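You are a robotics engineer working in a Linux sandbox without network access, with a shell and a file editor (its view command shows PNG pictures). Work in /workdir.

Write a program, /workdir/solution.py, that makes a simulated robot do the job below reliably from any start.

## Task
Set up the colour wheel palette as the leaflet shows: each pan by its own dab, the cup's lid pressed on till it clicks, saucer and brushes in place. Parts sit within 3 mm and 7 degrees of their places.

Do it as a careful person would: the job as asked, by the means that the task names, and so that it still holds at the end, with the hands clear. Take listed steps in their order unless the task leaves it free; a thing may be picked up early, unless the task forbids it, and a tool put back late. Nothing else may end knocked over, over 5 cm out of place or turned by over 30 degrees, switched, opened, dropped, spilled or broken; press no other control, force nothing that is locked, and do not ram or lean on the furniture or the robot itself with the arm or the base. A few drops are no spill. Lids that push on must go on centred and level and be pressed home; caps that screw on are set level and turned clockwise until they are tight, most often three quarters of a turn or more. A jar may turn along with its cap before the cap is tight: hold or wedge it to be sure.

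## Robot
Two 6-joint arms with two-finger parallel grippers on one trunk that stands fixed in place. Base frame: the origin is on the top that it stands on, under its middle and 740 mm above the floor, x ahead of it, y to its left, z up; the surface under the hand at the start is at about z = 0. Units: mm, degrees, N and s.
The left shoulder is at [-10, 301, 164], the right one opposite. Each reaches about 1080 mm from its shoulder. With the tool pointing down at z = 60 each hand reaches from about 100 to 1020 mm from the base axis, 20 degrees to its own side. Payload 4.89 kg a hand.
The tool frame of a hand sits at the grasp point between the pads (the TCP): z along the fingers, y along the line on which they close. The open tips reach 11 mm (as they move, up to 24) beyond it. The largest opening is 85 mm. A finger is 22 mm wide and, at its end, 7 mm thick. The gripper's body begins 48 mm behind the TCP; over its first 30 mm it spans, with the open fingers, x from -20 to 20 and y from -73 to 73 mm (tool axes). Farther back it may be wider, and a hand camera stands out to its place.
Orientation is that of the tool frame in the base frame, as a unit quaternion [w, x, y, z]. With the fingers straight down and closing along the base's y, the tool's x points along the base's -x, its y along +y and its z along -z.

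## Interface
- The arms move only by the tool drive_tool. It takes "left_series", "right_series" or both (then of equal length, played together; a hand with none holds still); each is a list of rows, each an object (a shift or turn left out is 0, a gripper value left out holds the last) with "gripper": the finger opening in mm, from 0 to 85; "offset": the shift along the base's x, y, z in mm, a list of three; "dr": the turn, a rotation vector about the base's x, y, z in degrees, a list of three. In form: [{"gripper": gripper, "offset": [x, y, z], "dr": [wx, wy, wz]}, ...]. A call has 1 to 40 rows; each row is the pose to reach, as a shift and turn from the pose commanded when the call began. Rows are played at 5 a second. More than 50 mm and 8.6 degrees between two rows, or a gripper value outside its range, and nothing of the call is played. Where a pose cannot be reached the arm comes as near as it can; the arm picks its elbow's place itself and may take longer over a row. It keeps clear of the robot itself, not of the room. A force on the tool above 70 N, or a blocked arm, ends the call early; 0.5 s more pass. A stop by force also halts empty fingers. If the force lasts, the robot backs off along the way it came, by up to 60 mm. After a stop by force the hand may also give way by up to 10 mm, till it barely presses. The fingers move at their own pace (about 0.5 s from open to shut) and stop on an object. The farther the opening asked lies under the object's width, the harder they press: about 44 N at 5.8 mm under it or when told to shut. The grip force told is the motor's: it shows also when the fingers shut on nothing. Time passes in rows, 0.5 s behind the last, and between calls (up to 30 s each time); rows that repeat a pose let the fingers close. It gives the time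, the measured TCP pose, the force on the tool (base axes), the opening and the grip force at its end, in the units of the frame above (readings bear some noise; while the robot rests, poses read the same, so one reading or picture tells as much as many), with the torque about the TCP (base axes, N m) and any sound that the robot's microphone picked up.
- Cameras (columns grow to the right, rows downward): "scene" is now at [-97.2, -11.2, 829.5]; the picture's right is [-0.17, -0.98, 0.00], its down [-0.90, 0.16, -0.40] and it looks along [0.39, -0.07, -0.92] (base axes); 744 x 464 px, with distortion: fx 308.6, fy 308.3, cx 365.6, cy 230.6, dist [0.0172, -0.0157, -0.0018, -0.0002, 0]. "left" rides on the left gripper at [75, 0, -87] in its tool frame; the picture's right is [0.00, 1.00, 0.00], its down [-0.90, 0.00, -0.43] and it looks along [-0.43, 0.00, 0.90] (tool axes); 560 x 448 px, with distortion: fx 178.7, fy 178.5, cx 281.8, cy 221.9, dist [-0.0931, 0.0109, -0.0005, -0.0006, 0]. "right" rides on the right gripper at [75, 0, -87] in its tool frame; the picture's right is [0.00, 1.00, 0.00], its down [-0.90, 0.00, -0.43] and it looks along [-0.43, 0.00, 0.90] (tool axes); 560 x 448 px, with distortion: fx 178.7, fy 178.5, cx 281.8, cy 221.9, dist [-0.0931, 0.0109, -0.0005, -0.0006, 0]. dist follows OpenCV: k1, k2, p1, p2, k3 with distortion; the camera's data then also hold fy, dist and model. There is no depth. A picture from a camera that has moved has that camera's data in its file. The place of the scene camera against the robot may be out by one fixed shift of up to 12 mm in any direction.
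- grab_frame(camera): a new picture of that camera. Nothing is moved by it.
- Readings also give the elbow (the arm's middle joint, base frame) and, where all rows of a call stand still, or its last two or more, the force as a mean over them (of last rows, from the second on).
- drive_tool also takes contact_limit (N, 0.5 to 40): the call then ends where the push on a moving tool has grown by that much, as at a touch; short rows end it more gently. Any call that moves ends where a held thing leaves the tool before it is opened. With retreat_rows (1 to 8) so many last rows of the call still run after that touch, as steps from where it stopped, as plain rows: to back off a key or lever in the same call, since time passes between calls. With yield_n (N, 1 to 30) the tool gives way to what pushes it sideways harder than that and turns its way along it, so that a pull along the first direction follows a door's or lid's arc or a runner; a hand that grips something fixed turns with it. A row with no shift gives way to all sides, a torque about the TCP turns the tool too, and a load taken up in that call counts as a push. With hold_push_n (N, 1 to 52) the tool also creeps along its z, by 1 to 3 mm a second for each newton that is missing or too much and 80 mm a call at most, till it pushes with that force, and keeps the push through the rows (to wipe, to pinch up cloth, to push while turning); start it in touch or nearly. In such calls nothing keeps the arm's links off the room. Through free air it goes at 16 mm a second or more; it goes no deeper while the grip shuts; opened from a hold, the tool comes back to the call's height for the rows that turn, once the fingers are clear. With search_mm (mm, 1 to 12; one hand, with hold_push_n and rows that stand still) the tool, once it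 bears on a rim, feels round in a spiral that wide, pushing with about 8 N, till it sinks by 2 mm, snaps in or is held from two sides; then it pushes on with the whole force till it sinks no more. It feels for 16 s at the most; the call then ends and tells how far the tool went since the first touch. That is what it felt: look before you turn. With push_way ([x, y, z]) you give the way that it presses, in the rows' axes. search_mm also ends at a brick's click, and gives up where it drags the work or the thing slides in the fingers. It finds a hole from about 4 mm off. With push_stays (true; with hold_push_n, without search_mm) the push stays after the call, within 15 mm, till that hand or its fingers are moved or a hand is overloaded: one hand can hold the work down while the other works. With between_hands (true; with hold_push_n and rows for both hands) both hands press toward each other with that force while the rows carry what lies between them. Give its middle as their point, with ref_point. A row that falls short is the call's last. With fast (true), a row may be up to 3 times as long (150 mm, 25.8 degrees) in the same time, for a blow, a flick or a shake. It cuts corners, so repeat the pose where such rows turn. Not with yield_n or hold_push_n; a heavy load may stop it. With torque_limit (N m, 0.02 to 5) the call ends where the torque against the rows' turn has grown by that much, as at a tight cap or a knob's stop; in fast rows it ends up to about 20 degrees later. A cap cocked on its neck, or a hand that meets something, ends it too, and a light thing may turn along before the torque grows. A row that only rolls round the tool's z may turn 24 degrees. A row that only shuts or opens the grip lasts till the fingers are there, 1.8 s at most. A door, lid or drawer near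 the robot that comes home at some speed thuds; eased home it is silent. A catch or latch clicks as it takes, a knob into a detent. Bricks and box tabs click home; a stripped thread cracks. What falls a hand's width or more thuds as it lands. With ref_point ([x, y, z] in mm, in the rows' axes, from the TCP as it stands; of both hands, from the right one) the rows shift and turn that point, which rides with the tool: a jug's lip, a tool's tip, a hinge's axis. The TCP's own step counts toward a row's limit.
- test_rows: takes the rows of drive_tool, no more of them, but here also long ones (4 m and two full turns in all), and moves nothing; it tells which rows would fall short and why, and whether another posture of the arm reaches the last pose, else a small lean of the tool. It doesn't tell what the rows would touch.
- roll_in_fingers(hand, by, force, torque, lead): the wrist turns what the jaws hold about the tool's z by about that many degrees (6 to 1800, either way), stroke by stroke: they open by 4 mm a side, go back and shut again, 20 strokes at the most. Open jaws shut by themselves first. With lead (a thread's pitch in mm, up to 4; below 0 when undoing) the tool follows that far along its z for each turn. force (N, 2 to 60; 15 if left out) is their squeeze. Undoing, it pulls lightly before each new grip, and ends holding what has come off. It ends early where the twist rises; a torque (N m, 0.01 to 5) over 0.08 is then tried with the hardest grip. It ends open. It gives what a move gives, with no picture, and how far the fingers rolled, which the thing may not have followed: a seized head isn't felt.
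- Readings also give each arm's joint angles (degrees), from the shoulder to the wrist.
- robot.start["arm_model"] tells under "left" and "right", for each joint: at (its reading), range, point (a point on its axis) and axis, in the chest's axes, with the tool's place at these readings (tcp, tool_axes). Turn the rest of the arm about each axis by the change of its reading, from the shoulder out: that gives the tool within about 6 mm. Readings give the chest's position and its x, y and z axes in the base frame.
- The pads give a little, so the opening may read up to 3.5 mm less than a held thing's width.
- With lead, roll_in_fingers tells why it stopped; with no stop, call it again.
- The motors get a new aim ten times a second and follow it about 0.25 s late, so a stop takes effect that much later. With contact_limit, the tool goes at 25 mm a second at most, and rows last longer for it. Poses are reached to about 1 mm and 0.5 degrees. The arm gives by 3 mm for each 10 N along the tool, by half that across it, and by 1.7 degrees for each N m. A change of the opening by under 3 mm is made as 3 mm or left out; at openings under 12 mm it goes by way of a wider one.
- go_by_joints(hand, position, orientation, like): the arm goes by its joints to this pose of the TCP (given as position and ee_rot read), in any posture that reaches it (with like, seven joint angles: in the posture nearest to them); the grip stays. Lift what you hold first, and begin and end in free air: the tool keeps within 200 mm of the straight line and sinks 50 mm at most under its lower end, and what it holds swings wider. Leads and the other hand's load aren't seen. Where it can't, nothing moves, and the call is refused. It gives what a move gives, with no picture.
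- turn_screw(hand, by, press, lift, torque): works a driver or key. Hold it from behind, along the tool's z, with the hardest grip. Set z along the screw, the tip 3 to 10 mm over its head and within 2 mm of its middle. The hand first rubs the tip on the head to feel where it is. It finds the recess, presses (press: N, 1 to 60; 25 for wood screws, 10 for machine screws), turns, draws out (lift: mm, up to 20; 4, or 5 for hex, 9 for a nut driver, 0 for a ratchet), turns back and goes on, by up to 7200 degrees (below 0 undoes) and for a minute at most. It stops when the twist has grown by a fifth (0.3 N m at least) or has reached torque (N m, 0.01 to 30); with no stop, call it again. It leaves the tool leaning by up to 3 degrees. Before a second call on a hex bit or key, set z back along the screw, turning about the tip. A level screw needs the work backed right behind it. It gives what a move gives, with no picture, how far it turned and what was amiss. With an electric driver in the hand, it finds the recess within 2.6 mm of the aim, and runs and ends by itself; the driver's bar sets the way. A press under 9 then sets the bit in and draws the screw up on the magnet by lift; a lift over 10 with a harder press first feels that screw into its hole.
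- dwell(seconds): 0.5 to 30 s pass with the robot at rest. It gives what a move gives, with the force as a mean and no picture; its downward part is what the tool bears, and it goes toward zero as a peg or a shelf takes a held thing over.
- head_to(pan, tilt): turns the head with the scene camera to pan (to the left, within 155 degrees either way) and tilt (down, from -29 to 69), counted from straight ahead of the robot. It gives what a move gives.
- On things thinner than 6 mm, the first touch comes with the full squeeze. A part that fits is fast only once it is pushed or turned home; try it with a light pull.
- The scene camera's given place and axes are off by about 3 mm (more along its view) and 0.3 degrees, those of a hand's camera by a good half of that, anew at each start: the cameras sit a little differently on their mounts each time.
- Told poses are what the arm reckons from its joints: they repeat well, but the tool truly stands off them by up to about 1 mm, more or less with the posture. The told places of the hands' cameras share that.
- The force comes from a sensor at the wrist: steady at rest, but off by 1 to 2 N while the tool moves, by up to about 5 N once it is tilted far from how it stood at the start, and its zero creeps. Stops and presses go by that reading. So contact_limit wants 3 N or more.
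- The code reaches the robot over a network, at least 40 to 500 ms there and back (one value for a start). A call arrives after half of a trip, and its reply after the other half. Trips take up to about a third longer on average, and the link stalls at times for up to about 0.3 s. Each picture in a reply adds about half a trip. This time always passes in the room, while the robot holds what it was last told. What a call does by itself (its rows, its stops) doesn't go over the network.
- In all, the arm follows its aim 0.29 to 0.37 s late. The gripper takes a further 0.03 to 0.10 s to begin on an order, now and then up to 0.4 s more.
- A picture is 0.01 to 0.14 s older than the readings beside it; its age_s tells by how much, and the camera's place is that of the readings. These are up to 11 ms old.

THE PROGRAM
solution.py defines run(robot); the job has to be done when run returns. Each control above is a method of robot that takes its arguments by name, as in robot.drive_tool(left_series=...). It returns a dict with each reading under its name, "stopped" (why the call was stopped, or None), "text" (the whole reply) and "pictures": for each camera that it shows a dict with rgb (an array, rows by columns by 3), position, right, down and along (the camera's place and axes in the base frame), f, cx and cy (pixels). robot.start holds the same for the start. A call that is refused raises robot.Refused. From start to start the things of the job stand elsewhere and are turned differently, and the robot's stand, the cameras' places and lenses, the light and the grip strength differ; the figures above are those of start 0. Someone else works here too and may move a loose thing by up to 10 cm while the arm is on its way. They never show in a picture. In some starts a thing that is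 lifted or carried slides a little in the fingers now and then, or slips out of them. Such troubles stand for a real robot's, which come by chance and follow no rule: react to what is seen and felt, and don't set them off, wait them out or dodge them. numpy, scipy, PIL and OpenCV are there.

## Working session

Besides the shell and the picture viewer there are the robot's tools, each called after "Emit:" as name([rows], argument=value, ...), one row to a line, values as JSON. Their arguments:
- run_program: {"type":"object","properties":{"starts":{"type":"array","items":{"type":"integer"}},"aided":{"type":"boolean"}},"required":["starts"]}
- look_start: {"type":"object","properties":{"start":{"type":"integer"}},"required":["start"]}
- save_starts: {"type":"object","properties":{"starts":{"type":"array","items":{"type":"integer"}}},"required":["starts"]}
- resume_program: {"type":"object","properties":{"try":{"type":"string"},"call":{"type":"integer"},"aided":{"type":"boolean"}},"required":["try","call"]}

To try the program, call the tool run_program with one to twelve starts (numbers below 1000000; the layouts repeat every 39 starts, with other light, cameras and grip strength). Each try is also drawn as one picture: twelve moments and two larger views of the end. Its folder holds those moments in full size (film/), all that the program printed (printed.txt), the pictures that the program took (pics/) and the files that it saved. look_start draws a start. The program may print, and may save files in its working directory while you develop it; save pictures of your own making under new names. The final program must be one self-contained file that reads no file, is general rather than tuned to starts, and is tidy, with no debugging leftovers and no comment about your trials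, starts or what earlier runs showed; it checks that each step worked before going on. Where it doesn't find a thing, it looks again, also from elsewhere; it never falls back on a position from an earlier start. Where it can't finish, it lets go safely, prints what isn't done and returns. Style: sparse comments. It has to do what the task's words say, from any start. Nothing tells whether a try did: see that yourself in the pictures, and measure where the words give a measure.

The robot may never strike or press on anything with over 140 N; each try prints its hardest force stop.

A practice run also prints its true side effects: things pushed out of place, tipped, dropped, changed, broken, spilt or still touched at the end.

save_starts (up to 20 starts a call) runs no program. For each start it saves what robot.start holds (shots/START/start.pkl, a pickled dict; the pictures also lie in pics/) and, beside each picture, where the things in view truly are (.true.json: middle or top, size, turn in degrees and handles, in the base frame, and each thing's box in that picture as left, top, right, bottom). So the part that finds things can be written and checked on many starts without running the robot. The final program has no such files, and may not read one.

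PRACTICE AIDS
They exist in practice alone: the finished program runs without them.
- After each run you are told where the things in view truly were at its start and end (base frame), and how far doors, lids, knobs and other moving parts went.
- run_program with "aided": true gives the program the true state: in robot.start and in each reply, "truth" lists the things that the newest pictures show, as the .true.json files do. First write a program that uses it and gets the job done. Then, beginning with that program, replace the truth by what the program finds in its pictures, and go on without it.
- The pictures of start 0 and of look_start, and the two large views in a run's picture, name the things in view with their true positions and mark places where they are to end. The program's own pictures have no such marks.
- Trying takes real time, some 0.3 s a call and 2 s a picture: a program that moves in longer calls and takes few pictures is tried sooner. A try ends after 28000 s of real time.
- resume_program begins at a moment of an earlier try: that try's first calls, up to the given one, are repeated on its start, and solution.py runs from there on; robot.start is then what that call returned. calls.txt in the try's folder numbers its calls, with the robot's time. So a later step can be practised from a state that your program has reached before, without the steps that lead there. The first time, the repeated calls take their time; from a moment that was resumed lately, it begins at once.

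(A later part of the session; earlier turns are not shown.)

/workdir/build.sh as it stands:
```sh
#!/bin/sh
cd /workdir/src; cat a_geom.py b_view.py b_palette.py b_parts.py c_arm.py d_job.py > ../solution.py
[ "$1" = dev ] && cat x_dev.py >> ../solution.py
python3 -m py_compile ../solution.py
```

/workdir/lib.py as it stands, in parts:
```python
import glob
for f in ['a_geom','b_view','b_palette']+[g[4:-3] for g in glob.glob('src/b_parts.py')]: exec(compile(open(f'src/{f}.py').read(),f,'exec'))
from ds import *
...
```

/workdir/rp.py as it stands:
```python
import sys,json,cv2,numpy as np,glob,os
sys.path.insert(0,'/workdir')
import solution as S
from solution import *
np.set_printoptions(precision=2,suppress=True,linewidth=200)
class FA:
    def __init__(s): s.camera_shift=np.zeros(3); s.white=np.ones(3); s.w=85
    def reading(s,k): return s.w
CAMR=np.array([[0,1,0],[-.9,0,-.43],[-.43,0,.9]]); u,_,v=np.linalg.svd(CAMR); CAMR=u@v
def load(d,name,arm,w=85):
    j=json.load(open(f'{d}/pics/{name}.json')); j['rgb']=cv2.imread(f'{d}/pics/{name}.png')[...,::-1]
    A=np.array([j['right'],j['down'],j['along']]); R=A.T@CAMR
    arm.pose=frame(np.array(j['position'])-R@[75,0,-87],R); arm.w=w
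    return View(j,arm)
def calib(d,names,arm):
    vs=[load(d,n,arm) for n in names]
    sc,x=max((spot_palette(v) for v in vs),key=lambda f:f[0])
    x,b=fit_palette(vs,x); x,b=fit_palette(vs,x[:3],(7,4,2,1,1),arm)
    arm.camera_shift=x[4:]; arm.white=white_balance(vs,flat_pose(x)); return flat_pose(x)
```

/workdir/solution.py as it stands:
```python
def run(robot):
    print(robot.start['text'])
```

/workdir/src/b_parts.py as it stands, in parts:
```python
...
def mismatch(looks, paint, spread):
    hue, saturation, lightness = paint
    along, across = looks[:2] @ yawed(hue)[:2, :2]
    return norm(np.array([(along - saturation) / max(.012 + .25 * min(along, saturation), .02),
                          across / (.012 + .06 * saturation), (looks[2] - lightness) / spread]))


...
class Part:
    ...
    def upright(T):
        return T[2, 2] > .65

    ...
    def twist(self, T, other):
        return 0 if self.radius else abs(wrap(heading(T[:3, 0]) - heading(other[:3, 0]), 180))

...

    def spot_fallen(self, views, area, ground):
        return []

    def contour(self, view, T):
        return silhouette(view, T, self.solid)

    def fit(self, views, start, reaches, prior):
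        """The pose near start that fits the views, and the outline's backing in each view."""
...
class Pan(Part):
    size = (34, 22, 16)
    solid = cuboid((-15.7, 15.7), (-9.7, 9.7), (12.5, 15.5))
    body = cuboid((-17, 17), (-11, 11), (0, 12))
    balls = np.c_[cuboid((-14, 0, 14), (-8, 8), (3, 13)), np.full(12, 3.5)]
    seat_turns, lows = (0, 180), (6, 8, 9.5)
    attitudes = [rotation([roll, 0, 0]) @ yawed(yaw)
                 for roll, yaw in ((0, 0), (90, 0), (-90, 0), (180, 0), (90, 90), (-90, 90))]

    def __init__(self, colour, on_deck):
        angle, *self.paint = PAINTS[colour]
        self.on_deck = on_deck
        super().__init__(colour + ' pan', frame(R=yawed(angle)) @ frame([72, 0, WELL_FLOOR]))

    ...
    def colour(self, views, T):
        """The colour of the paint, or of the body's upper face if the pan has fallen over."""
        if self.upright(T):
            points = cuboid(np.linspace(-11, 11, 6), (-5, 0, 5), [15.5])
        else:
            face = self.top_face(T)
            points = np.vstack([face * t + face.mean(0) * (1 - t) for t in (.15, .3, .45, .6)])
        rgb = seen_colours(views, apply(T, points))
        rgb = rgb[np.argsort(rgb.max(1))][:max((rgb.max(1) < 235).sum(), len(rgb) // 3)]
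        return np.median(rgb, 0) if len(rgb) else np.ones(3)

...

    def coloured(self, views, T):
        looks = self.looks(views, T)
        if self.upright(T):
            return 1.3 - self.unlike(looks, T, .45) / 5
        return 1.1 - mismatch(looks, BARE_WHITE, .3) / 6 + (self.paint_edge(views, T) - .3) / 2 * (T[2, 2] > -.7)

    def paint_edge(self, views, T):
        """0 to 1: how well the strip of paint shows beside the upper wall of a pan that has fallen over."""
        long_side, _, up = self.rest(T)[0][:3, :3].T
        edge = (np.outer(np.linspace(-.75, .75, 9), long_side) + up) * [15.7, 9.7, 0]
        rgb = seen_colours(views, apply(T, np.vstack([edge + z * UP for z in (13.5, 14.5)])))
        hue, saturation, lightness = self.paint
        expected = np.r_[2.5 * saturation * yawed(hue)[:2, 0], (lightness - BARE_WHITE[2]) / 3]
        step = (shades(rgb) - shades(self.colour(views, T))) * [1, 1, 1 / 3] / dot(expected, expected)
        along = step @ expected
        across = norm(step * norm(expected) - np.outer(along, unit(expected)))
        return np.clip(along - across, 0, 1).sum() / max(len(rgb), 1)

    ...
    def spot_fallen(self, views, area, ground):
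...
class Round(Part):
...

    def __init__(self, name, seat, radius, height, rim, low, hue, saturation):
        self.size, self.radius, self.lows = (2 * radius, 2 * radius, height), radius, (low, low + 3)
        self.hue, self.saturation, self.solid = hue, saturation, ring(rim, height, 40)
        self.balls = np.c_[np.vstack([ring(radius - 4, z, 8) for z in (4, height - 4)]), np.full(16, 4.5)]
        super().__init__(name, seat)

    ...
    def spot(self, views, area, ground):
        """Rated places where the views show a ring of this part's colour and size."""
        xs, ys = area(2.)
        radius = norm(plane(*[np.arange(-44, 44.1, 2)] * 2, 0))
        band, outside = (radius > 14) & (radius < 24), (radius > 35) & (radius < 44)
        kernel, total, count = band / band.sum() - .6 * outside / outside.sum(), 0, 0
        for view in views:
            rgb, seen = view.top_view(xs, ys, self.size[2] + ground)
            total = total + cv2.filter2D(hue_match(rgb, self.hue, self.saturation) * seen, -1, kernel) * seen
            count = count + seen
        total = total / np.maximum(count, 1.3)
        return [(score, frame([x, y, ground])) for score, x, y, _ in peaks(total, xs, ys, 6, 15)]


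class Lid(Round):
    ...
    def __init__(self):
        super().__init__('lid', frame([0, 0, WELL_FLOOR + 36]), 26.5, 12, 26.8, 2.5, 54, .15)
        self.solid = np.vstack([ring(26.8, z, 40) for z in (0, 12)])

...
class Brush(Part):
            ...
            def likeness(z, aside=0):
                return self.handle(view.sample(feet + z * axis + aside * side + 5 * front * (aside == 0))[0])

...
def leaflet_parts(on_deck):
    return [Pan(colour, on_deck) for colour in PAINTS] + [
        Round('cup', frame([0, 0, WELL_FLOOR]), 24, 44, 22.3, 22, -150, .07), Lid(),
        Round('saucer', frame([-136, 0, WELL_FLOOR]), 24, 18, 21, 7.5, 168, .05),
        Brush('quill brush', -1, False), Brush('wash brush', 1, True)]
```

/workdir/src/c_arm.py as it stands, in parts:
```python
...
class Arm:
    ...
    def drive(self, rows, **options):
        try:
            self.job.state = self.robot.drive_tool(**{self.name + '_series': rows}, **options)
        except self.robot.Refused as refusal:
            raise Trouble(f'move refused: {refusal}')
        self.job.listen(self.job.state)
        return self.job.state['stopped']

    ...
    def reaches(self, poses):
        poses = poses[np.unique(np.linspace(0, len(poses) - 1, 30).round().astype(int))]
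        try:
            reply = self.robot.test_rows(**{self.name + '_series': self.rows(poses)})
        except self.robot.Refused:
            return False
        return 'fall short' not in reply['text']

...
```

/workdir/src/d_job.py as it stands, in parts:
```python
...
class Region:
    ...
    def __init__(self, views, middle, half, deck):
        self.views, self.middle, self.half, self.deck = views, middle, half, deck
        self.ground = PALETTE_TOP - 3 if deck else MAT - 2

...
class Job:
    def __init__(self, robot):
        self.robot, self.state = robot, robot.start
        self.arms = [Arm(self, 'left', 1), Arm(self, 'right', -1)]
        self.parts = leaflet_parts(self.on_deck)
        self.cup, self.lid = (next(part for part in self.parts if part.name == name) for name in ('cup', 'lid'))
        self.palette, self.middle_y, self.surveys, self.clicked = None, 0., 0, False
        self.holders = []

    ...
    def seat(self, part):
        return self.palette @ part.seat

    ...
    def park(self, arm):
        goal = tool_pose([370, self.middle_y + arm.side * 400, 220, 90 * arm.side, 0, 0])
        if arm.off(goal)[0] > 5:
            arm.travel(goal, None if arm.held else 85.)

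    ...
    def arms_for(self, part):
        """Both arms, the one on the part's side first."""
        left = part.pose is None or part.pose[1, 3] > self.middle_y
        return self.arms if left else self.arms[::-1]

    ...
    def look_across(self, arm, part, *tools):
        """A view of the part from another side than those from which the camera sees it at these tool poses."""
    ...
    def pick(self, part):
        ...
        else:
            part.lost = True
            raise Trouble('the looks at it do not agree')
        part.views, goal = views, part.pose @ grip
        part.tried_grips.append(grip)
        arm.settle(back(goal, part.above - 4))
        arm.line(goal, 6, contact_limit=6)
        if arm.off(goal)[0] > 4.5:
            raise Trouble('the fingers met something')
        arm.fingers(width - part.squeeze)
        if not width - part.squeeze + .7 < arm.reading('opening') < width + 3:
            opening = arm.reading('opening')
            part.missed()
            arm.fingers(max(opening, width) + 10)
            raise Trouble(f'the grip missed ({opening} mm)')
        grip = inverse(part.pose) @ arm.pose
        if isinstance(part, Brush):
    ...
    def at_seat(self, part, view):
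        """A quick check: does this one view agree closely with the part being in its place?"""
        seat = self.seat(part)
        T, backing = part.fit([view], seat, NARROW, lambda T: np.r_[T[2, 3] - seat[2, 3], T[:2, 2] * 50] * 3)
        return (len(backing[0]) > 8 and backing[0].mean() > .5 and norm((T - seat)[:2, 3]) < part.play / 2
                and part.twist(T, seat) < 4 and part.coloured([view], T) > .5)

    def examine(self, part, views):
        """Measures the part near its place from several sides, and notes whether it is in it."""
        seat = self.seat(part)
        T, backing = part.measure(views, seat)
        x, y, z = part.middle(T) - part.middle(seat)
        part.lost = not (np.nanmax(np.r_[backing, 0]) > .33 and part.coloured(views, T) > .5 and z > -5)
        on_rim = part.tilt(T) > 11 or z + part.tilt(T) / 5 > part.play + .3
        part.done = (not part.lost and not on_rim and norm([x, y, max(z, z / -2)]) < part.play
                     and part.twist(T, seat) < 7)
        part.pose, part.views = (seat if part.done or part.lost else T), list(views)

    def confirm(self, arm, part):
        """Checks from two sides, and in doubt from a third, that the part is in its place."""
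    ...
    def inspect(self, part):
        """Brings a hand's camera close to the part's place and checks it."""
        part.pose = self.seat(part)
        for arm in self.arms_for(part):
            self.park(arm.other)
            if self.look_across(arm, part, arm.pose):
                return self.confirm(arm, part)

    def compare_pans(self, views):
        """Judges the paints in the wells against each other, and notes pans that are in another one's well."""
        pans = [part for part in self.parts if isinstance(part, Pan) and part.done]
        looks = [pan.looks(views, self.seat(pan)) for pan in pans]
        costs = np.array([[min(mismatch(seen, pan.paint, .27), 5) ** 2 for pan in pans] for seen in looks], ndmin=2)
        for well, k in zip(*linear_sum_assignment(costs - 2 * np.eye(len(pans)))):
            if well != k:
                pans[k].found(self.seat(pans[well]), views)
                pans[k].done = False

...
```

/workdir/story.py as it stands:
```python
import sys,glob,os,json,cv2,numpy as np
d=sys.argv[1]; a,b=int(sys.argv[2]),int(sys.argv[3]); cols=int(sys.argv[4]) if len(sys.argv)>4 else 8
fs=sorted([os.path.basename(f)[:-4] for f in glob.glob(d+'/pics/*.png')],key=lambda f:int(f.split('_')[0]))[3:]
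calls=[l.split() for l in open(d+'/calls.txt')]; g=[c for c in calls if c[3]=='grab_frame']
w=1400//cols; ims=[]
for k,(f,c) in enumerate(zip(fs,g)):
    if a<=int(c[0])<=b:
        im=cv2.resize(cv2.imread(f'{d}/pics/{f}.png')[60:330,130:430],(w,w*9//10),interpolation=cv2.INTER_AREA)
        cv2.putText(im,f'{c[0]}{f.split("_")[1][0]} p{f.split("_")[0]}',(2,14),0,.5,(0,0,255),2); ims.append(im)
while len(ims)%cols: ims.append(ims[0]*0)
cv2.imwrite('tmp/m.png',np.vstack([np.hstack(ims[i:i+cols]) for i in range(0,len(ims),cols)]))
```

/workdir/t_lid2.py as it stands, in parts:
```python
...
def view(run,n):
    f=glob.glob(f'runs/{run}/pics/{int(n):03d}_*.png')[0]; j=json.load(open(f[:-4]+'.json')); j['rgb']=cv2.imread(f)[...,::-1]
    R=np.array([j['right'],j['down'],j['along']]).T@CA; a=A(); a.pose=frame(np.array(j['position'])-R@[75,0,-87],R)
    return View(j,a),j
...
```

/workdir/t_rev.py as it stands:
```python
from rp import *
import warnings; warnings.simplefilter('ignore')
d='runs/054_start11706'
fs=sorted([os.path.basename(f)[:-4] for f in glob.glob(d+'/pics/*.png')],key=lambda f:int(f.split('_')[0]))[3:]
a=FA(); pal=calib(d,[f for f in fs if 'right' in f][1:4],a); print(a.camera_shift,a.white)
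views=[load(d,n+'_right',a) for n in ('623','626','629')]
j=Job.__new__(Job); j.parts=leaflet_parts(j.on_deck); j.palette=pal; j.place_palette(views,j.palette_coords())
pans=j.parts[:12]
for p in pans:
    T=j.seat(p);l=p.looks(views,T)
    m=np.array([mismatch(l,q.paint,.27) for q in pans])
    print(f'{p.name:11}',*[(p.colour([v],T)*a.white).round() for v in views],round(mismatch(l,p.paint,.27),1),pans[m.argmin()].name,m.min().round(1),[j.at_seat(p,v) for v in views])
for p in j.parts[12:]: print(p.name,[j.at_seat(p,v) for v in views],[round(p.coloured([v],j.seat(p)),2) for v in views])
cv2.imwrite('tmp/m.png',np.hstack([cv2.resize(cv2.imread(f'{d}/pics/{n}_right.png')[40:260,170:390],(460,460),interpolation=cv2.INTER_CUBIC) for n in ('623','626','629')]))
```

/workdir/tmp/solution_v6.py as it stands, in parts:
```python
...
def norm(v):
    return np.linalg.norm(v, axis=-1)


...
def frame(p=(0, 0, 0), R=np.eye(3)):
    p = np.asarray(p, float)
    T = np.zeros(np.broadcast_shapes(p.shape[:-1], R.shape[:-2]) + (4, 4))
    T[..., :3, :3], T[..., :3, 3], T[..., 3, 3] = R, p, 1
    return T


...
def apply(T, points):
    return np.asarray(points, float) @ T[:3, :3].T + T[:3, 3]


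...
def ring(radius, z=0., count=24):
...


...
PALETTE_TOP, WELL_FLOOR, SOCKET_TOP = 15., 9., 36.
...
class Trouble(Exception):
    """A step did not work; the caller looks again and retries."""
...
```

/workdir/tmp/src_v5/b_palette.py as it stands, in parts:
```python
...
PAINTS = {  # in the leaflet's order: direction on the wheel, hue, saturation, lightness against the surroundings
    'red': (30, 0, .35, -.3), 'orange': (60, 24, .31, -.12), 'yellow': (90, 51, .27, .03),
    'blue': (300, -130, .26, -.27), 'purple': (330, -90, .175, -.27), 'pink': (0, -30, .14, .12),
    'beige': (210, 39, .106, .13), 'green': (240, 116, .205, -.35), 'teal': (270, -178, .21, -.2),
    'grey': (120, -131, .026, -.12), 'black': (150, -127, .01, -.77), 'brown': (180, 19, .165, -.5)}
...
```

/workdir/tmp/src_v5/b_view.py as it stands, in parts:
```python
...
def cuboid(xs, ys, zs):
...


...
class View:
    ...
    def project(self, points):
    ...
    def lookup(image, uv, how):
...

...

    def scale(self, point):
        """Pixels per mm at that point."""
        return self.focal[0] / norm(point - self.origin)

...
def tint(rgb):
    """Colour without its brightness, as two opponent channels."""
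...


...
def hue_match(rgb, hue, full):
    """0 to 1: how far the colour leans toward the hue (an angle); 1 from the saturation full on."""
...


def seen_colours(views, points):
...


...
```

Emit:
resume_program(try="054_start11707", call=141)

```text
start 11707: the program ran to its end; ended at 218 s after 0 calls; force stops 0; side effects: none; picture: runs/055_start11707/film.png
truly, at the start (base frame, mm): colour wheel palette middle [302.0, -20.0, 18.0], turned -90.0 degrees; blue paint pan middle [207.0, 335.0, 14.0], turned 178.0 degrees; orange paint pan middle [247.0, 283.0, 14.0], turned 2.0 degrees; black paint pan middle [214.0, 223.0, 14.0], turned 9.0 degrees; green paint pan middle [292.0, 401.0, 12.0], turned -124.0 degrees; pink paint pan middle [332.0, 275.0, 14.0], turned 74.0 degrees; grey paint pan middle [284.0, 219.0, 14.0], turned 0.0 degrees; red paint pan middle [217.0, -252.0, 14.0], turned 1.0 degrees; yellow paint pan middle [308.0, -246.0, 14.0], turned 67.0 degrees; purple paint pan middle [240.0, -316.0, 14.0], turned 25.0 degrees; beige paint pan middle [287.0, -388.0, 14.0], turned 11.0 degrees; wash brush middle [362.0, -332.0, 76.0], turned -90.0 degrees; quill brush middle [362.0, -394.0, 76.0], turned -90.0 degrees; water cup middle [369.0, 184.0, 28.0], turned -57.0 degrees; glazed saucer middle [392.0, -220.0, 15.0], turned -66.0 degrees; splash lid middle [357.0, 400.0, 10.0], turned 168.0 degrees
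truly, at the end (base frame, mm): colour wheel palette middle [302.0, -20.0, 18.0], turned -90.0 degrees; orange paint pan middle [364.0, -68.0, 17.0], turned -30.0 degrees; black paint pan middle [214.0, 223.0, 14.0], turned 9.0 degrees; green paint pan middle [292.0, 401.0, 12.0], turned -124.0 degrees; pink paint pan middle [332.0, 275.0, 14.0], turned 74.0 degrees; grey paint pan middle [284.0, 219.0, 14.0], turned 0.0 degrees; red paint pan middle [338.0, -95.0, 17.0], turned 120.0 degrees; teal paint pan middle [168.0, -334.0, 11.0], turned 89.0 degrees; brown paint pan middle [216.0, -419.0, 14.0], turned 19.0 degrees; yellow paint pan middle [374.0, -32.0, 17.0], turned 0.0 degrees; purple paint pan middle [240.0, -316.0, 14.0], turned 25.0 degrees; beige paint pan middle [287.0, -388.0, 14.0], turned 11.0 degrees; wash brush middle [362.0, -332.0, 76.0], turned -90.0 degrees; quill brush middle [362.0, -394.0, 76.0], turned -90.0 degrees; water cup middle [369.0, 184.0, 28.0], turned -57.0 degrees; glazed saucer middle [392.0, -220.0, 15.0], turned -66.0 degrees
time_s: 217.7
left_position: [211.8, 334.5, 43.6]
left_ee_rot: [0.004, 0.994, -0.025, -0.105]
left_contact_force: [-0.3, -0.6, -0.8]
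left_wrist_torque: [0.09, -0.02, -0.01]
left_opening: 33.6
left_finger_force: 0.1
left_joint angles: [-14.9, -38.3, 0.0, 158.4, 108.5, 92.9, 162.6]
left_elbow: [-192.0, 346.0, 498.1]
left hand out of reach, approached as far as the arm can: row 4 (row 4: the arm would meet the robot's body; short by 5.0 mm and 0.0 degrees)
right_position: [370.1, -434.7, 220.0]
right_ee_rot: [0.001, 0.707, 0.707, -0.001]
right_contact_force: [0.2, 0.3, -0.4]
right_wrist_torque: [-0.04, 0.04, -0.02]
right_opening: 85.1
right_finger_force: 0.1
right_joint angles: [-28.2, -28.8, 0.0, 129.7, 100.9, 90.1, 61.8]
right_elbow: [-117.0, -317.1, 535.9]
left joints allow a turn about the tool's z of: [30.0, -10.0]
chest position: [-0.1, 0.0, 163.9]
chest axes: [[1.0, 0.0, 0.0], [0.0, 1.0, 0.0], [0.0, 0.0, 1.0]]
head pan, tilt: [3.3, 59.5]
```

Emit:
resume_program(try="054_start11706", call=136)

```text
start 11706: the program ran to its end; ended at 204 s after 0 calls; force stops 0; side effects: none; picture: runs/056_start11706/film.png
truly, at the start (base frame, mm): colour wheel palette middle [300.0, -10.0, 18.0], turned 98.0 degrees; blue paint pan middle [236.0, 339.0, 14.0], turned -71.0 degrees; orange paint pan middle [217.0, 280.0, 14.0], turned 2.0 degrees; black paint pan middle [243.0, 231.0, 14.0], turned -94.0 degrees; green paint pan middle [287.0, 348.0, 14.0], turned -13.0 degrees; pink paint pan middle [287.0, 280.0, 14.0], turned -1.0 degrees; grey paint pan middle [287.0, 212.0, 14.0], turned 4.0 degrees; red paint pan middle [190.0, -253.0, 14.0], turned 26.0 degrees; teal paint pan middle [236.0, -324.0, 14.0], turned -118.0 degrees; brown paint pan middle [243.0, -380.0, 14.0], turned -67.0 degrees; yellow paint pan middle [270.0, -247.0, 14.0], turned 127.0 degrees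; purple paint pan middle [308.0, -324.0, 14.0], turned -54.0 degrees; beige paint pan middle [284.0, -438.0, 11.0], turned -38.0 degrees; wash brush middle [362.0, -332.0, 76.0], turned -90.0 degrees; quill brush middle [362.0, -394.0, 76.0], turned -90.0 degrees; water cup middle [372.0, 202.0, 28.0], turned -72.0 degrees
truly, at the end (base frame, mm): colour wheel palette middle [299.0, -11.0, 18.0], turned 98.0 degrees; blue paint pan middle [236.0, 339.0, 14.0], turned -71.0 degrees; orange paint pan middle [231.0, 28.0, 17.0], turned -23.0 degrees; black paint pan middle [243.0, 231.0, 14.0], turned -94.0 degrees; green paint pan middle [287.0, 348.0, 14.0], turned -13.0 degrees; pink paint pan middle [287.0, 280.0, 14.0], turned -1.0 degrees; grey paint pan middle [287.0, 212.0, 14.0], turned 4.0 degrees; red paint pan middle [254.0, 58.0, 17.0], turned 128.0 degrees; teal paint pan middle [236.0, -324.0, 14.0], turned -118.0 degrees; brown paint pan middle [243.0, -380.0, 14.0], turned -67.0 degrees; yellow paint pan middle [227.0, -9.0, 17.0], turned -171.0 degrees; purple paint pan middle [308.0, -324.0, 14.0], turned -54.0 degrees; beige paint pan middle [284.0, -438.0, 11.0], turned -38.0 degrees; wash brush middle [362.0, -332.0, 76.0], turned -90.0 degrees; quill brush middle [362.0, -394.0, 76.0], turned -90.0 degrees; water cup middle [372.0, 202.0, 28.0], turned -72.0 degrees
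time_s: 203.4
left_position: [237.2, 336.8, 43.8]
left_ee_rot: [-0.066, 0.811, -0.575, -0.084]
left_contact_force: [-0.5, 0.3, 0.5]
left_wrist_torque: [-0.07, -0.06, -0.01]
left_opening: 33.9
left_finger_force: 0.0
left_joint angles: [-0.6, -30.7, 0.0, 159.1, 125.0, 101.7, 109.0]
left_elbow: [-156.9, 410.7, 529.9]
left hand out of reach, approached as far as the arm can: row 4 (row 4: the arm would meet the robot's body; short by 6.0 mm and 0.0 degrees)
right_position: [370.0, -398.2, 220.1]
right_ee_rot: [0.004, 0.706, 0.708, -0.001]
right_contact_force: [-0.1, 0.2, -0.3]
right_wrist_torque: [-0.02, -0.02, 0.0]
right_opening: 85.0
right_finger_force: 0.0
right_joint angles: [-21.3, -28.8, 0.0, 129.8, 101.3, 90.3, 68.6]
right_elbow: [-129.1, -338.9, 536.1]
left joints allow a turn about the tool's z of: [280.0, -60.0]
chest position: [0.1, -0.0, 164.1]
chest axes: [[1.0, 0.0, 0.0], [0.0, 1.0, 0.0], [0.0, 0.0, 1.0]]
head pan, tilt: [-1.3, 61.6]
```

```bash
cd /workdir && python3 story.py runs/054_start11700 120 290 8; grep -n "" runs/054_start11700/calls.txt | sed -n 190,290p | cut -d: -f2 | sed 's/drive_tool/D/;s/test_rows/T/;s/grab_frame/G/' | tr '\n' ';'
```

```text
190 274.2 s D;191 276.1 s D;192 276.2 s G;193 276.5 s T;194 278.0 s D;195 278.2 s G;196 278.5 s T;197 283.7 s D;198 283.9 s T;199 289.1 s D;200 291.2 s D;201 291.4 s G;202 293.2 s D;203 293.4 s T;204 299.1 s D;205 303.9 s D;206 304.0 s T;207 304.2 s G;208 305.5 s D;209 306.7 s D;210 309.0 s D;211 309.2 s T;212 315.0 s D;213 318.8 s D;214 318.9 s G;215 319.3 s T;216 322.1 s D;217 322.2 s T;218 322.3 s G;219 323.5 s D;220 325.0 s D;221 326.4 s D;222 327.8 s D;223 327.9 s T;224 330.9 s D;225 331.0 s T;226 331.1 s G;227 332.5 s D;228 335.4 s D;229 336.8 s D;230 338.6 s D;231 338.8 s G;232 339.0 s T;233 342.6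 s D;234 342.7 s G;235 343.0 s T;236 346.0 s D;237 346.2 s T;238 348.8 s D;239 348.9 s G;240 350.5 s D;241 350.6 s T;242 352.6 s D;243 352.7 s T;244 352.9 s G;245 353.2 s T;246 354.2 s D;247 354.3 s T;248 354.4 s G;249 354.8 s T;250 355.8 s D;251 355.9 s T;252 356.1 s G;253 357.3 s D;254 358.9 s D;255 360.2 s D;256 361.6 s D;257 361.8 s T;258 364.9 s D;259 365.1 s T;260 365.2 s G;261 366.5 s D;262 367.4 s D;263 370.1 s D;264 371.5 s D;265 373.4 s D;266 373.5 s G;267 373.7 s T;268 375.7 s D;269 375.8 s G;270 376.1 s T;271 378.7 s D;272 378.9 s T;273 382.3 s D;274 382.4 s G;275 384.2 s D;276 384.4 s T;277 385.9 s D;278 386.1 s T;279 386.2 s G;280 386.6 s T;281 387.9 s D;282 388.1 s T;283 388.2 s G;284 388.6 s T;285 390.4 s D;286 390.5 s T;287 390.6 s G;288 391.0 s T;289 392.0 s D;290 392.1 s T;
```

View /workdir/tmp/m.png

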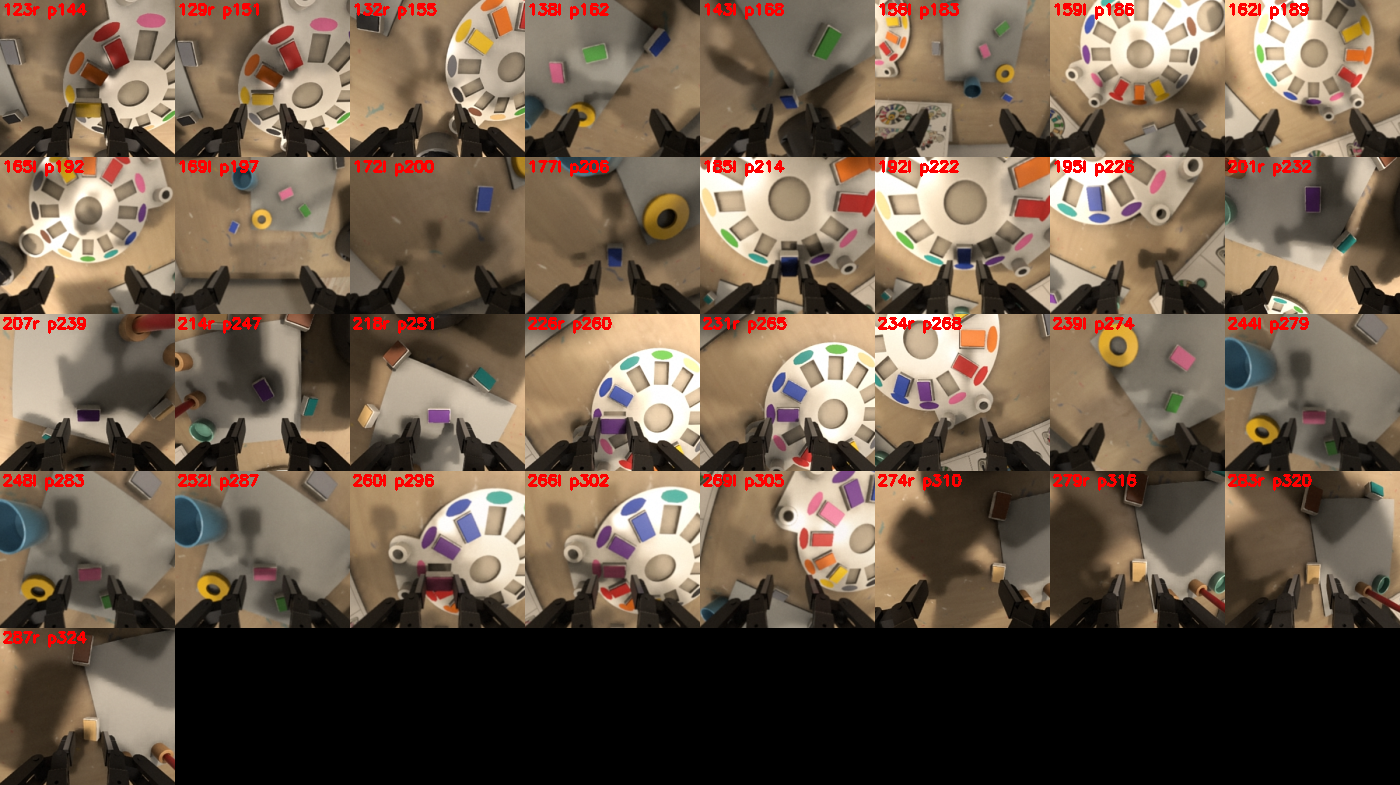

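Emit:
resume_program(try="054_start11700", call=209)

```text
start 11700: the program ran to its end; ended at 307 s after 0 calls; force stops 0; side effects: none; picture: runs/057_start11700/film.png
truly, at the start (base frame, mm): colour wheel palette middle [226.0, -9.0, 18.0], turned -1.0 degrees; blue paint pan middle [203.0, 404.0, 12.0], turned 172.0 degrees; orange paint pan middle [178.0, 287.0, 12.0], turned -69.0 degrees; black paint pan middle [188.0, 211.0, 14.0], turned -74.0 degrees; green paint pan middle [260.0, 332.0, 14.0], turned -49.0 degrees; pink paint pan middle [314.0, 292.0, 14.0], turned -154.0 degrees; grey paint pan middle [307.0, 163.0, 8.0], turned -5.0 degrees; red paint pan middle [215.0, -206.0, 11.0], turned 0.0 degrees; teal paint pan middle [171.0, -291.0, 11.0], turned -107.0 degrees; brown paint pan middle [187.0, -422.0, 14.0], turned -23.0 degrees; yellow paint pan middle [301.0, -208.0, 12.0], turned 101.0 degrees; purple paint pan middle [246.0, -331.0, 14.0], turned -68.0 degrees; beige paint pan middle [293.0, -437.0, 11.0], turned 168.0 degrees; wash brush middle [362.0, -332.0, 76.0], turned -90.0 degrees; quill brush middle [362.0, -394.0, 76.0], turned -90.0 degrees; water cup middle [412.0, 261.0, 27.0], turned -38.0 degrees
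truly, at the end (base frame, mm): colour wheel palette middle [226.0, -9.0, 18.0], turned -1.0 degrees; blue paint pan middle [273.0, -72.0, 17.0], turned 120.0 degrees; orange paint pan middle [275.0, 53.0, 17.0], turned -122.0 degrees; black paint pan middle [188.0, 211.0, 14.0], turned -73.0 degrees; green paint pan middle [260.0, 332.0, 14.0], turned -49.0 degrees; pink paint pan middle [314.0, 292.0, 14.0], turned -154.0 degrees; grey paint pan middle [307.0, 163.0, 8.0], turned -5.0 degrees; red paint pan middle [301.0, 26.0, 17.0], turned 29.0 degrees; teal paint pan middle [171.0, -291.0, 11.0], turned -107.0 degrees; brown paint pan middle [187.0, -422.0, 14.0], turned -23.0 degrees; yellow paint pan middle [239.0, 63.0, 17.0], turned 89.0 degrees; purple paint pan middle [246.0, -331.0, 14.0], turned -68.0 degrees; beige paint pan middle [293.0, -437.0, 11.0], turned 168.0 degrees; wash brush middle [362.0, -332.0, 76.0], turned -90.0 degrees; quill brush middle [362.0, -394.0, 76.0], turned -90.0 degrees; water cup middle [412.0, 261.0, 27.0], turned -38.0 degrees
time_s: 306.7
left_position: [370.1, 386.6, 220.0]
left_ee_rot: [-0.001, -0.705, 0.709, -0.001]
left_contact_force: [-0.2, -0.8, -0.6]
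left_wrist_torque: [0.11, -0.06, 0.0]
left_opening: 85.3
left_finger_force: 0.1
left_joint angles: [-19.5, -28.6, 0.0, 129.6, 101.0, 89.8, 70.2]
left_elbow: [-129.2, 346.0, 537.1]
right_position: [247.3, -331.0, 52.2]
right_ee_rot: [0.003, 0.98, 0.197, -0.029]
right_contact_force: [0.7, -0.7, 1.0]
right_wrist_torque: [0.1, 0.08, -0.02]
right_opening: 46.0
right_finger_force: 0.1
right_joint angles: [-12.5, -37.9, 0.0, 158.7, 118.0, 91.6, 144.9]
right_elbow: [-193.1, -357.0, 500.0]
right hand out of reach, approached as far as the arm can: row 2 (row 2: the arm would meet the robot's body; short by 5.0 mm and 0.0 degrees)
right joints allow a turn about the tool's z of: [30.0, -110.0]
chest position: [-0.1, -0.1, 164.1]
chest axes: [[1.0, 0.0, 0.0], [0.0, 1.0, 0.0], [0.0, 0.0, 1.0]]
head pan, tilt: [-4.2, 66.7]
```

```bash
cd /workdir && cp tmp/solution_v6.py solution.py && cp -r src tmp/src_v6 && python3 - <<'E'
def sub(path, old, new):
    s = open(path).read(); assert s.count(old) == 1, (path, old, s.count(old)); open(path, 'w').write(s.replace(old, new))
V, P, J = 'src/b_view.py', 'src/b_parts.py', 'src/d_job.py'
sub(V, '''    def scale(self, point):''', '''    def overexposed(self, points):
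        return np.median(self.lookup(self.rgb, self.project(points), cv2.INTER_LINEAR).max(-1)) > 248

    def scale(self, point):''')
sub(P, '''    def spot_fallen(self, views, area, ground):
        return []
''', '''    def spot_fallen(self, views, area, ground):
        return []

    def recognised(self, views, T, seat):
        """Whether the thing seen at the pose T, in or by the part's seat, has the part's colour."""
        return self.coloured(views, T) > .5
''')
sub(P, '''    solid = cuboid((-15.7, 15.7), (-9.7, 9.7), (12.5, 15.5))
''', '''    solid = cuboid((-15.7, 15.7), (-9.7, 9.7), (12.5, 15.5))
    cake = cuboid(np.linspace(-11, 11, 6), (-5, 0, 5), [15.5])
    dab = cuboid((25, 27.5, 30), range(-8, 9, 4), [PALETTE_TOP - WELL_FLOOR])
''')
sub(P, '''            points = cuboid(np.linspace(-11, 11, 6), (-5, 0, 5), [15.5])
''', '''            points = self.cake
''')
sub(P, '''    def paint_edge(self, views, T):''', '''    def recognised(self, views, T, seat):
        """Overexposed paint loses its colour, but still looks like the dab beside it."""
        def like_dab(view):
            dab = seen_colours([view], apply(seat, self.dab))
            return len(dab) > 5 and norm(tint(np.median(dab, 0)) - tint(self.colour([view], T))) < .055

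        glaring = [view for view in views if self.upright(T) and view.overexposed(apply(T, self.cake))]
        return super().recognised(views, T, seat) or any(like_dab(view) for view in glaring)

    def paint_edge(self, views, T):''')
sub(P, '''    def __init__(self, name, seat, radius, height, rim, low, hue, saturation):''',
       '''    def __init__(self, name, seat, radius, height, rim, low, hues, saturation):''')
sub(P, '''        self.hue, self.saturation, self.solid = hue, saturation, ring(rim, height, 40)''',
       '''        self.hues, self.saturation, self.solid = hues, saturation, ring(rim, height, 40)''')
sub(P, '''    def coloured(self, views, T):
        rgb = seen_colours(views, apply(T, ring(19, self.size[2])))
        return hue_match(rgb, self.hue, self.saturation).sum() / max(len(rgb), 1)
''', '''    def likeness(self, rgb):
        return np.max([hue_match(rgb, hue, self.saturation) for hue in self.hues], 0)

    def coloured(self, views, T):
        rgb = seen_colours(views, apply(T, ring(19, self.size[2])))
        return self.likeness(rgb).sum() / max(len(rgb), 1)
''')
sub(P, "cv2.filter2D(hue_match(rgb, self.hue, self.saturation) * seen, -1, kernel)", "cv2.filter2D(self.likeness(rgb) * seen, -1, kernel)")
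sub(P, '''        super().__init__('lid', frame([0, 0, WELL_FLOOR + 36]), 26.5, 12, 26.8, 2.5, 54, .15)
''', '''        hues = (54, 66)  # the second when overexposed
        super().__init__('lid', frame([0, 0, WELL_FLOOR + 36]), 26.5, 12, 26.8, 2.5, hues, .15)
''')
sub(P, "22.3, 22, -150, .07)", "22.3, 22, [-150], .07)")
sub(P, "21, 7.5, 168, .05)", "21, 7.5, [168], .05)")
sub(J, "raise Trouble('the fingers met something')", "raise Trouble('the hand stopped short of the grip')")
sub(J, "and part.twist(T, seat) < 4 and part.coloured([view], T) > .5)", "and part.twist(T, seat) < 4 and part.recognised([view], T, seat))")
sub(J, "> .33 and part.coloured(views, T) > .5 and z > -5)", "> .33 and part.recognised(views, T, seat) and z > -5)")
sub(J, '''        """Brings a hand's camera close to the part's place and checks it."""
        part.pose = self.seat(part)
        for arm in self.arms_for(part):
            self.park(arm.other)
            if self.look_across(arm, part, arm.pose):
                return self.confirm(arm, part)
''', '''        """Checks the part's place from close by; with the other hand's camera too if the part isn't seen."""
        part.pose = self.seat(part)
        for arm in self.arms_for(part):
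            self.park(arm.other)
            if self.look_across(arm, part, arm.pose):
                self.confirm(arm, part)
                if not part.lost:
                    return
''')
sub(J, '''        """Judges the paints in the wells against each other, and notes pans that are in another one's well."""''',
       '''        """Judges the paints in the wells against each other, and notes pans that are clearly in another's well."""''')
sub(J, '''        costs = np.array([[min(mismatch(seen, pan.paint, .27), 5) ** 2 for pan in pans] for seen in looks], ndmin=2)
        for well, k in zip(*linear_sum_assignment(costs - 2 * np.eye(len(pans)))):
''', '''        costs = np.array([[min(mismatch(seen, pan.paint, .27), 5) ** 2 for pan in pans] for seen in looks], ndmin=2)
        costs = np.where(np.eye(len(pans)), costs - 2, np.where(costs < 7, costs, 999))
        for well, k in zip(*linear_sum_assignment(costs)):
''')
E
./build.sh && sed -i 's/^cv2.imwrite/j.compare_pans.__func__(j,views) if [setattr(p,"done",True) for p in pans] else 0; print([p.name for p in pans if not p.done])\ncv2.imwrite/' t_rev.py && python3 t_rev.py; cat t_swap.py
```

```text
[0.37 0.68 2.21] [1.09 1.02 0.89]
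red pan     [255. 119. 105.] [255. 123. 109.] [253.  94.  81.] 1.6 red pan 1.6 [np.True_, np.True_, np.True_]
orange pan  [255. 217. 145.] [255. 219. 148.] [254. 191. 105.] 5.9 beige pan 1.1 [False, False, np.False_]
yellow pan  [254. 254. 198.] [254. 254. 200.] [255. 254. 162.] 12.4 grey pan 2.9 [np.False_, np.False_, np.False_]
blue pan    [ 94. 114. 199.] [ 72.  89. 161.] [101. 120. 202.] 0.3 blue pan 0.3 [np.True_, np.True_, np.True_]
purple pan  [189. 117. 205.] [185. 112. 199.] [173.  98. 183.] 0.6 purple pan 0.6 [np.True_, np.True_, np.True_]
pink pan    [255. 207. 234.] [255. 208. 236.] [252. 192. 216.] 4.2 purple pan 3.8 [True, np.False_, np.True_]
beige pan   [218. 178. 113.] [225. 183. 117.] [250. 208. 142.] 0.5 beige pan 0.5 [np.True_, np.True_, np.True_]
green pan   [ 89. 165.  67.] [ 67. 127.  47.] [ 95. 165.  76.] 0.6 green pan 0.6 [np.True_, np.True_, np.True_]
teal pan    [ 80. 182. 166.] [ 59. 152. 134.] [ 85. 188. 171.] 0.6 teal pan 0.6 [np.True_, np.True_, np.True_]
grey pan    [204. 197. 186.] [187. 180. 168.] [182. 174. 162.] 0.5 grey pan 0.5 [np.True_, np.True_, np.True_]
black pan   [97. 93. 85.] [77. 75. 68.] [83. 80. 73.] 0.5 black pan 0.5 [np.True_, np.True_, np.True_]
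brown pan   [127.  83.  58.] [124.  80.  57.] [133.  91.  67.] 0.7 brown pan 0.7 [np.True_, np.True_, np.True_]
cup [np.False_, np.False_, np.False_] [np.float64(0.0), np.float64(0.0), np.float64(0.0)]
lid [np.True_, np.True_, np.True_] [np.float64(0.63), np.float64(0.67), np.float64(0.55)]
saucer [np.False_, np.True_, np.True_] [np.float64(0.99), np.float64(1.0), np.float64(1.0)]
quill brush [np.True_, np.True_, np.True_] [np.float64(0.98), np.float64(1.06), np.float64(1.07)]
wash brush [np.True_, np.True_, np.True_] [np.float64(1.01), np.float64(1.08), np.float64(1.09)]
[]
from dev import *
import os
for r in sorted(sum([glob.glob(f'runs/{a}*') for a in sys.argv[1:]],[])):
    if not os.path.exists(r+'/log.pkl'): continue
    V=dviews(r[5:]);W=[v for v in V if v.tag=='review '][:3]
    if not W: continue
    x,_=fit_palette(W,np.r_[W[0].palette[:2,3],heading(W[0].palette[:3,0])]);pans=[p for p in PARTS.values() if isinstance(p,Pan)]
    L=[p.looks(W,flat_pose(x)@p.seat) for p in pans];C=np.array([[mismatch(l,p.paint,.27)**2 for p in pans] for l in L]);d=np.diag(C)
    M=C+C.T-d[:,None]-d[None]+99*np.eye(12);i,j=np.unravel_index(M.argmin(),M.shape)
    print(r[5:],len(W),pans[i].name,pans[j].name,M.min().round(1),'L',L[9][2].round(2),L[10][2].round(2),'maxd',pans[d.argmax()].name,d.max().round(1))
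```

```bash
cd /workdir && cat > t_rev2.py <<'E'
exec(open('t_rev.py').read().split('for p in pans:')[0])
for p in pans[1:3]+[pans[5]]:
    T=j.seat(p)
    for v in views:
        dab=np.median(seen_colours([v],apply(T,p.dab)),0);c=p.colour([v],T)
        T2,b=p.fit([v],T,NARROW,lambda X: np.r_[X[2,3]-T[2,3],X[:2,2]*50]*3)
        print(p.name,(dab*a.white).round(),(c*a.white).round(),norm(tint(dab)-tint(c)).round(3),'backing',b[0].mean().round(2),(T2-T)[:3,3],p.twist(T2,T).round(1))
    j.examine(p,views);print(' examine',p.lost,p.done)
    j.examine(p,views[:2]);print(' examine2',p.lost,p.done)
E
python3 t_rev2.py; ls runs/054_start11706/pics/*.png | sed 's/.*\///' | sort -n | awk -F_ '$1>615 && $1<760' | tr '\n' ' '
```

```text
[0.37 0.68 2.21] [1.09 1.02 0.89]
orange pan [255. 196. 115.] [255. 217. 145.] 0.06 backing 0.8 [ 1.    0.25 -0.01] 0.3
orange pan [254. 197. 117.] [255. 219. 148.] 0.059 backing 0.79 [1.16 0.03 0.  ] 0.0
orange pan [252. 183.  94.] [254. 191. 105.] 0.024 backing 0.82 [ 1.62  0.15 -0.01] 1.4
 examine False True
 examine2 True False
yellow pan [255. 255. 177.] [254. 254. 198.] 0.034 backing 0.61 [2.78 1.43 0.01] 0.3
yellow pan [255. 255. 177.] [254. 254. 200.] 0.037 backing 0.5 [2.28 1.36 0.01] 0.8
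yellow pan [254. 254. 143.] [255. 254. 162.] 0.036 backing 0.67 [2.96 1.19 0.01] 0.6
 examine False False
 examine2 False False
pink pan [255. 178. 207.] [255. 207. 234.] 0.044 backing 0.56 [0.1 0.1 0. ] 1.4
pink pan [253. 177. 206.] [255. 208. 236.] 0.046 backing 0.65 [0.26 2.67 0.  ] 0.3
pink pan [250. 169. 191.] [252. 192. 216.] 0.038 backing 0.53 [ 1.25  0.06 -0.  ] 1.6
 examine False True
 examine2 False True
617_right.png 620_right.png 623_right.png 626_right.png 629_right.png 636_left.png 642_left.png 657_right.png 661_right.png 664_right.png 668_right.png 671_right.png 675_right.png 678_left.png 681_left.png 685_left.png 688_left.png 692_left.png 695_right.png 698_right.png 701_left.png 704_left.png 708_left.png 711_left.png 715_left.png 718_right.png 721_right.png 724_left.png 727_left.png 730_left.png 733_left.png 738_left.png 741_right.png 744_right.png 747_right.png 750_right.png 755_right.png 758_right.png 
```

```bash
cd /workdir && sed -i 's/tint(self.colour(\[view\], T))) < .055/tint(self.colour([view], T))) < .065/' src/b_parts.py && ./build.sh && python3 t_rev2.py | grep -c "examine False True"; cat > t_swap2.py <<'E'
from rp import *
import pickle, itertools
r=pickle.load(open('tmp/dab.pkl','rb'));P=list(PAINTS.values());names=list(PAINTS)
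def flagged(looks,new):
    c=np.array([[min(mismatch(l,q[1:],.27),5)**2 for q in P] for l in looks])
    c=np.where(np.eye(12),c-2,np.where(c<7,c,999)) if new else c-2*np.eye(12)
    a,b=linear_sum_assignment(c);return {int(k) for w,k in zip(a,b) if w!=k}
for new in (0,1):
    print('false alarms',[(x['d'],flagged(x['looks'],new)) for x in r if flagged(x['looks'],new)])
    for a,b in ((9,10),(1,6),(1,11),(0,5),(2,6),(7,8),(3,4)):
        n=0
        for x in r:
            L=list(x['looks']);L[a],L[b]=L[b],L[a];n+=flagged(L,new)=={a,b}
        print(' ',names[a],names[b],n,len(r))
# empty wells that would pass as a glaring pan
n=m=0
for x in r:
    for k in range(12):
        for c,dab,col in x['empty'][k]:
            if np.isfinite(dab).all():
                m+=1
                if (c*x['white']).max()>248 and norm(tint(c)-tint(dab))<.065: n+=1;print(x['d'],names[k])
print(n,m)
E
python3 t_swap2.py; awk 'length>120' solution.py
```

```text
2
false alarms [('runs/054_start11706', {1, 2})]
  grey black 43 45
  orange beige 44 45
  orange brown 44 45
  red pink 44 45
  yellow beige 44 45
  green teal 44 45
  blue purple 44 45
false alarms []
  grey black 44 45
  orange beige 42 45
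  orange brown 43 45
  red pink 43 45
  yellow beige 43 45
  green teal 44 45
  blue purple 44 45
runs/054_start11727 beige
1 1620
```

Emit:
run_program(starts=[11706])

```text
start 11706: the program ran to its end; ended at 788 s after 551 calls; force stops 0; side effects: none; picture: runs/058_start11706/film.png
truly, at the start (base frame, mm): colour wheel palette middle [300.0, -10.0, 18.0], turned 98.0 degrees; blue paint pan middle [236.0, 339.0, 14.0], turned -71.0 degrees; orange paint pan middle [217.0, 280.0, 14.0], turned 2.0 degrees; black paint pan middle [243.0, 231.0, 14.0], turned -94.0 degrees; green paint pan middle [287.0, 348.0, 14.0], turned -13.0 degrees; pink paint pan middle [287.0, 280.0, 14.0], turned -1.0 degrees; grey paint pan middle [287.0, 212.0, 14.0], turned 4.0 degrees; red paint pan middle [190.0, -253.0, 14.0], turned 26.0 degrees; teal paint pan middle [236.0, -324.0, 14.0], turned -118.0 degrees; brown paint pan middle [243.0, -380.0, 14.0], turned -67.0 degrees; yellow paint pan middle [270.0, -247.0, 14.0], turned 127.0 degrees; purple paint pan middle [308.0, -324.0, 14.0], turned -54.0 degrees; beige paint pan middle [284.0, -438.0, 11.0], turned -38.0 degrees; wash brush middle [362.0, -332.0, 76.0], turned -90.0 degrees; quill brush middle [362.0, -394.0, 76.0], turned -90.0 degrees; water cup middle [372.0, 202.0, 28.0], turned -72.0 degrees
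truly, at the end (base frame, mm): colour wheel palette middle [299.0, -11.0, 18.0], turned 97.0 degrees; blue paint pan middle [355.0, 44.0, 17.0], turned -143.0 degrees; orange paint pan middle [231.0, 28.0, 17.0], turned -23.0 degrees; black paint pan middle [269.0, -65.0, 17.0], turned -113.0 degrees; green paint pan middle [363.0, -28.0, 17.0], turned -23.0 degrees; pink paint pan middle [288.0, 72.0, 17.0], turned -82.0 degrees; grey paint pan middle [239.0, -43.0, 17.0], turned 37.0 degrees; red paint pan middle [254.0, 58.0, 17.0], turned 127.0 degrees; teal paint pan middle [369.0, 9.0, 17.0], turned 7.0 degrees; brown paint pan middle [306.0, -71.0, 17.0], turned -82.0 degrees; yellow paint pan middle [225.0, -8.0, 17.0], turned -173.0 degrees; purple paint pan middle [325.0, 67.0, 17.0], turned 67.0 degrees; beige paint pan middle [341.0, -57.0, 17.0], turned -53.0 degrees; wash brush middle [249.0, 119.0, 79.0], turned -92.0 degrees; quill brush middle [315.0, 127.0, 79.0], turned -92.0 degrees; water cup middle [297.0, 1.0, 31.0], turned -75.0 degrees
Everything is in its place.
```

```bash
cd /workdir && cp solution.py tmp/solution_v7.py && md5sum solution.py
```

```text
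57837e532c5831ccf405ee60a51f3233  solution.py
```

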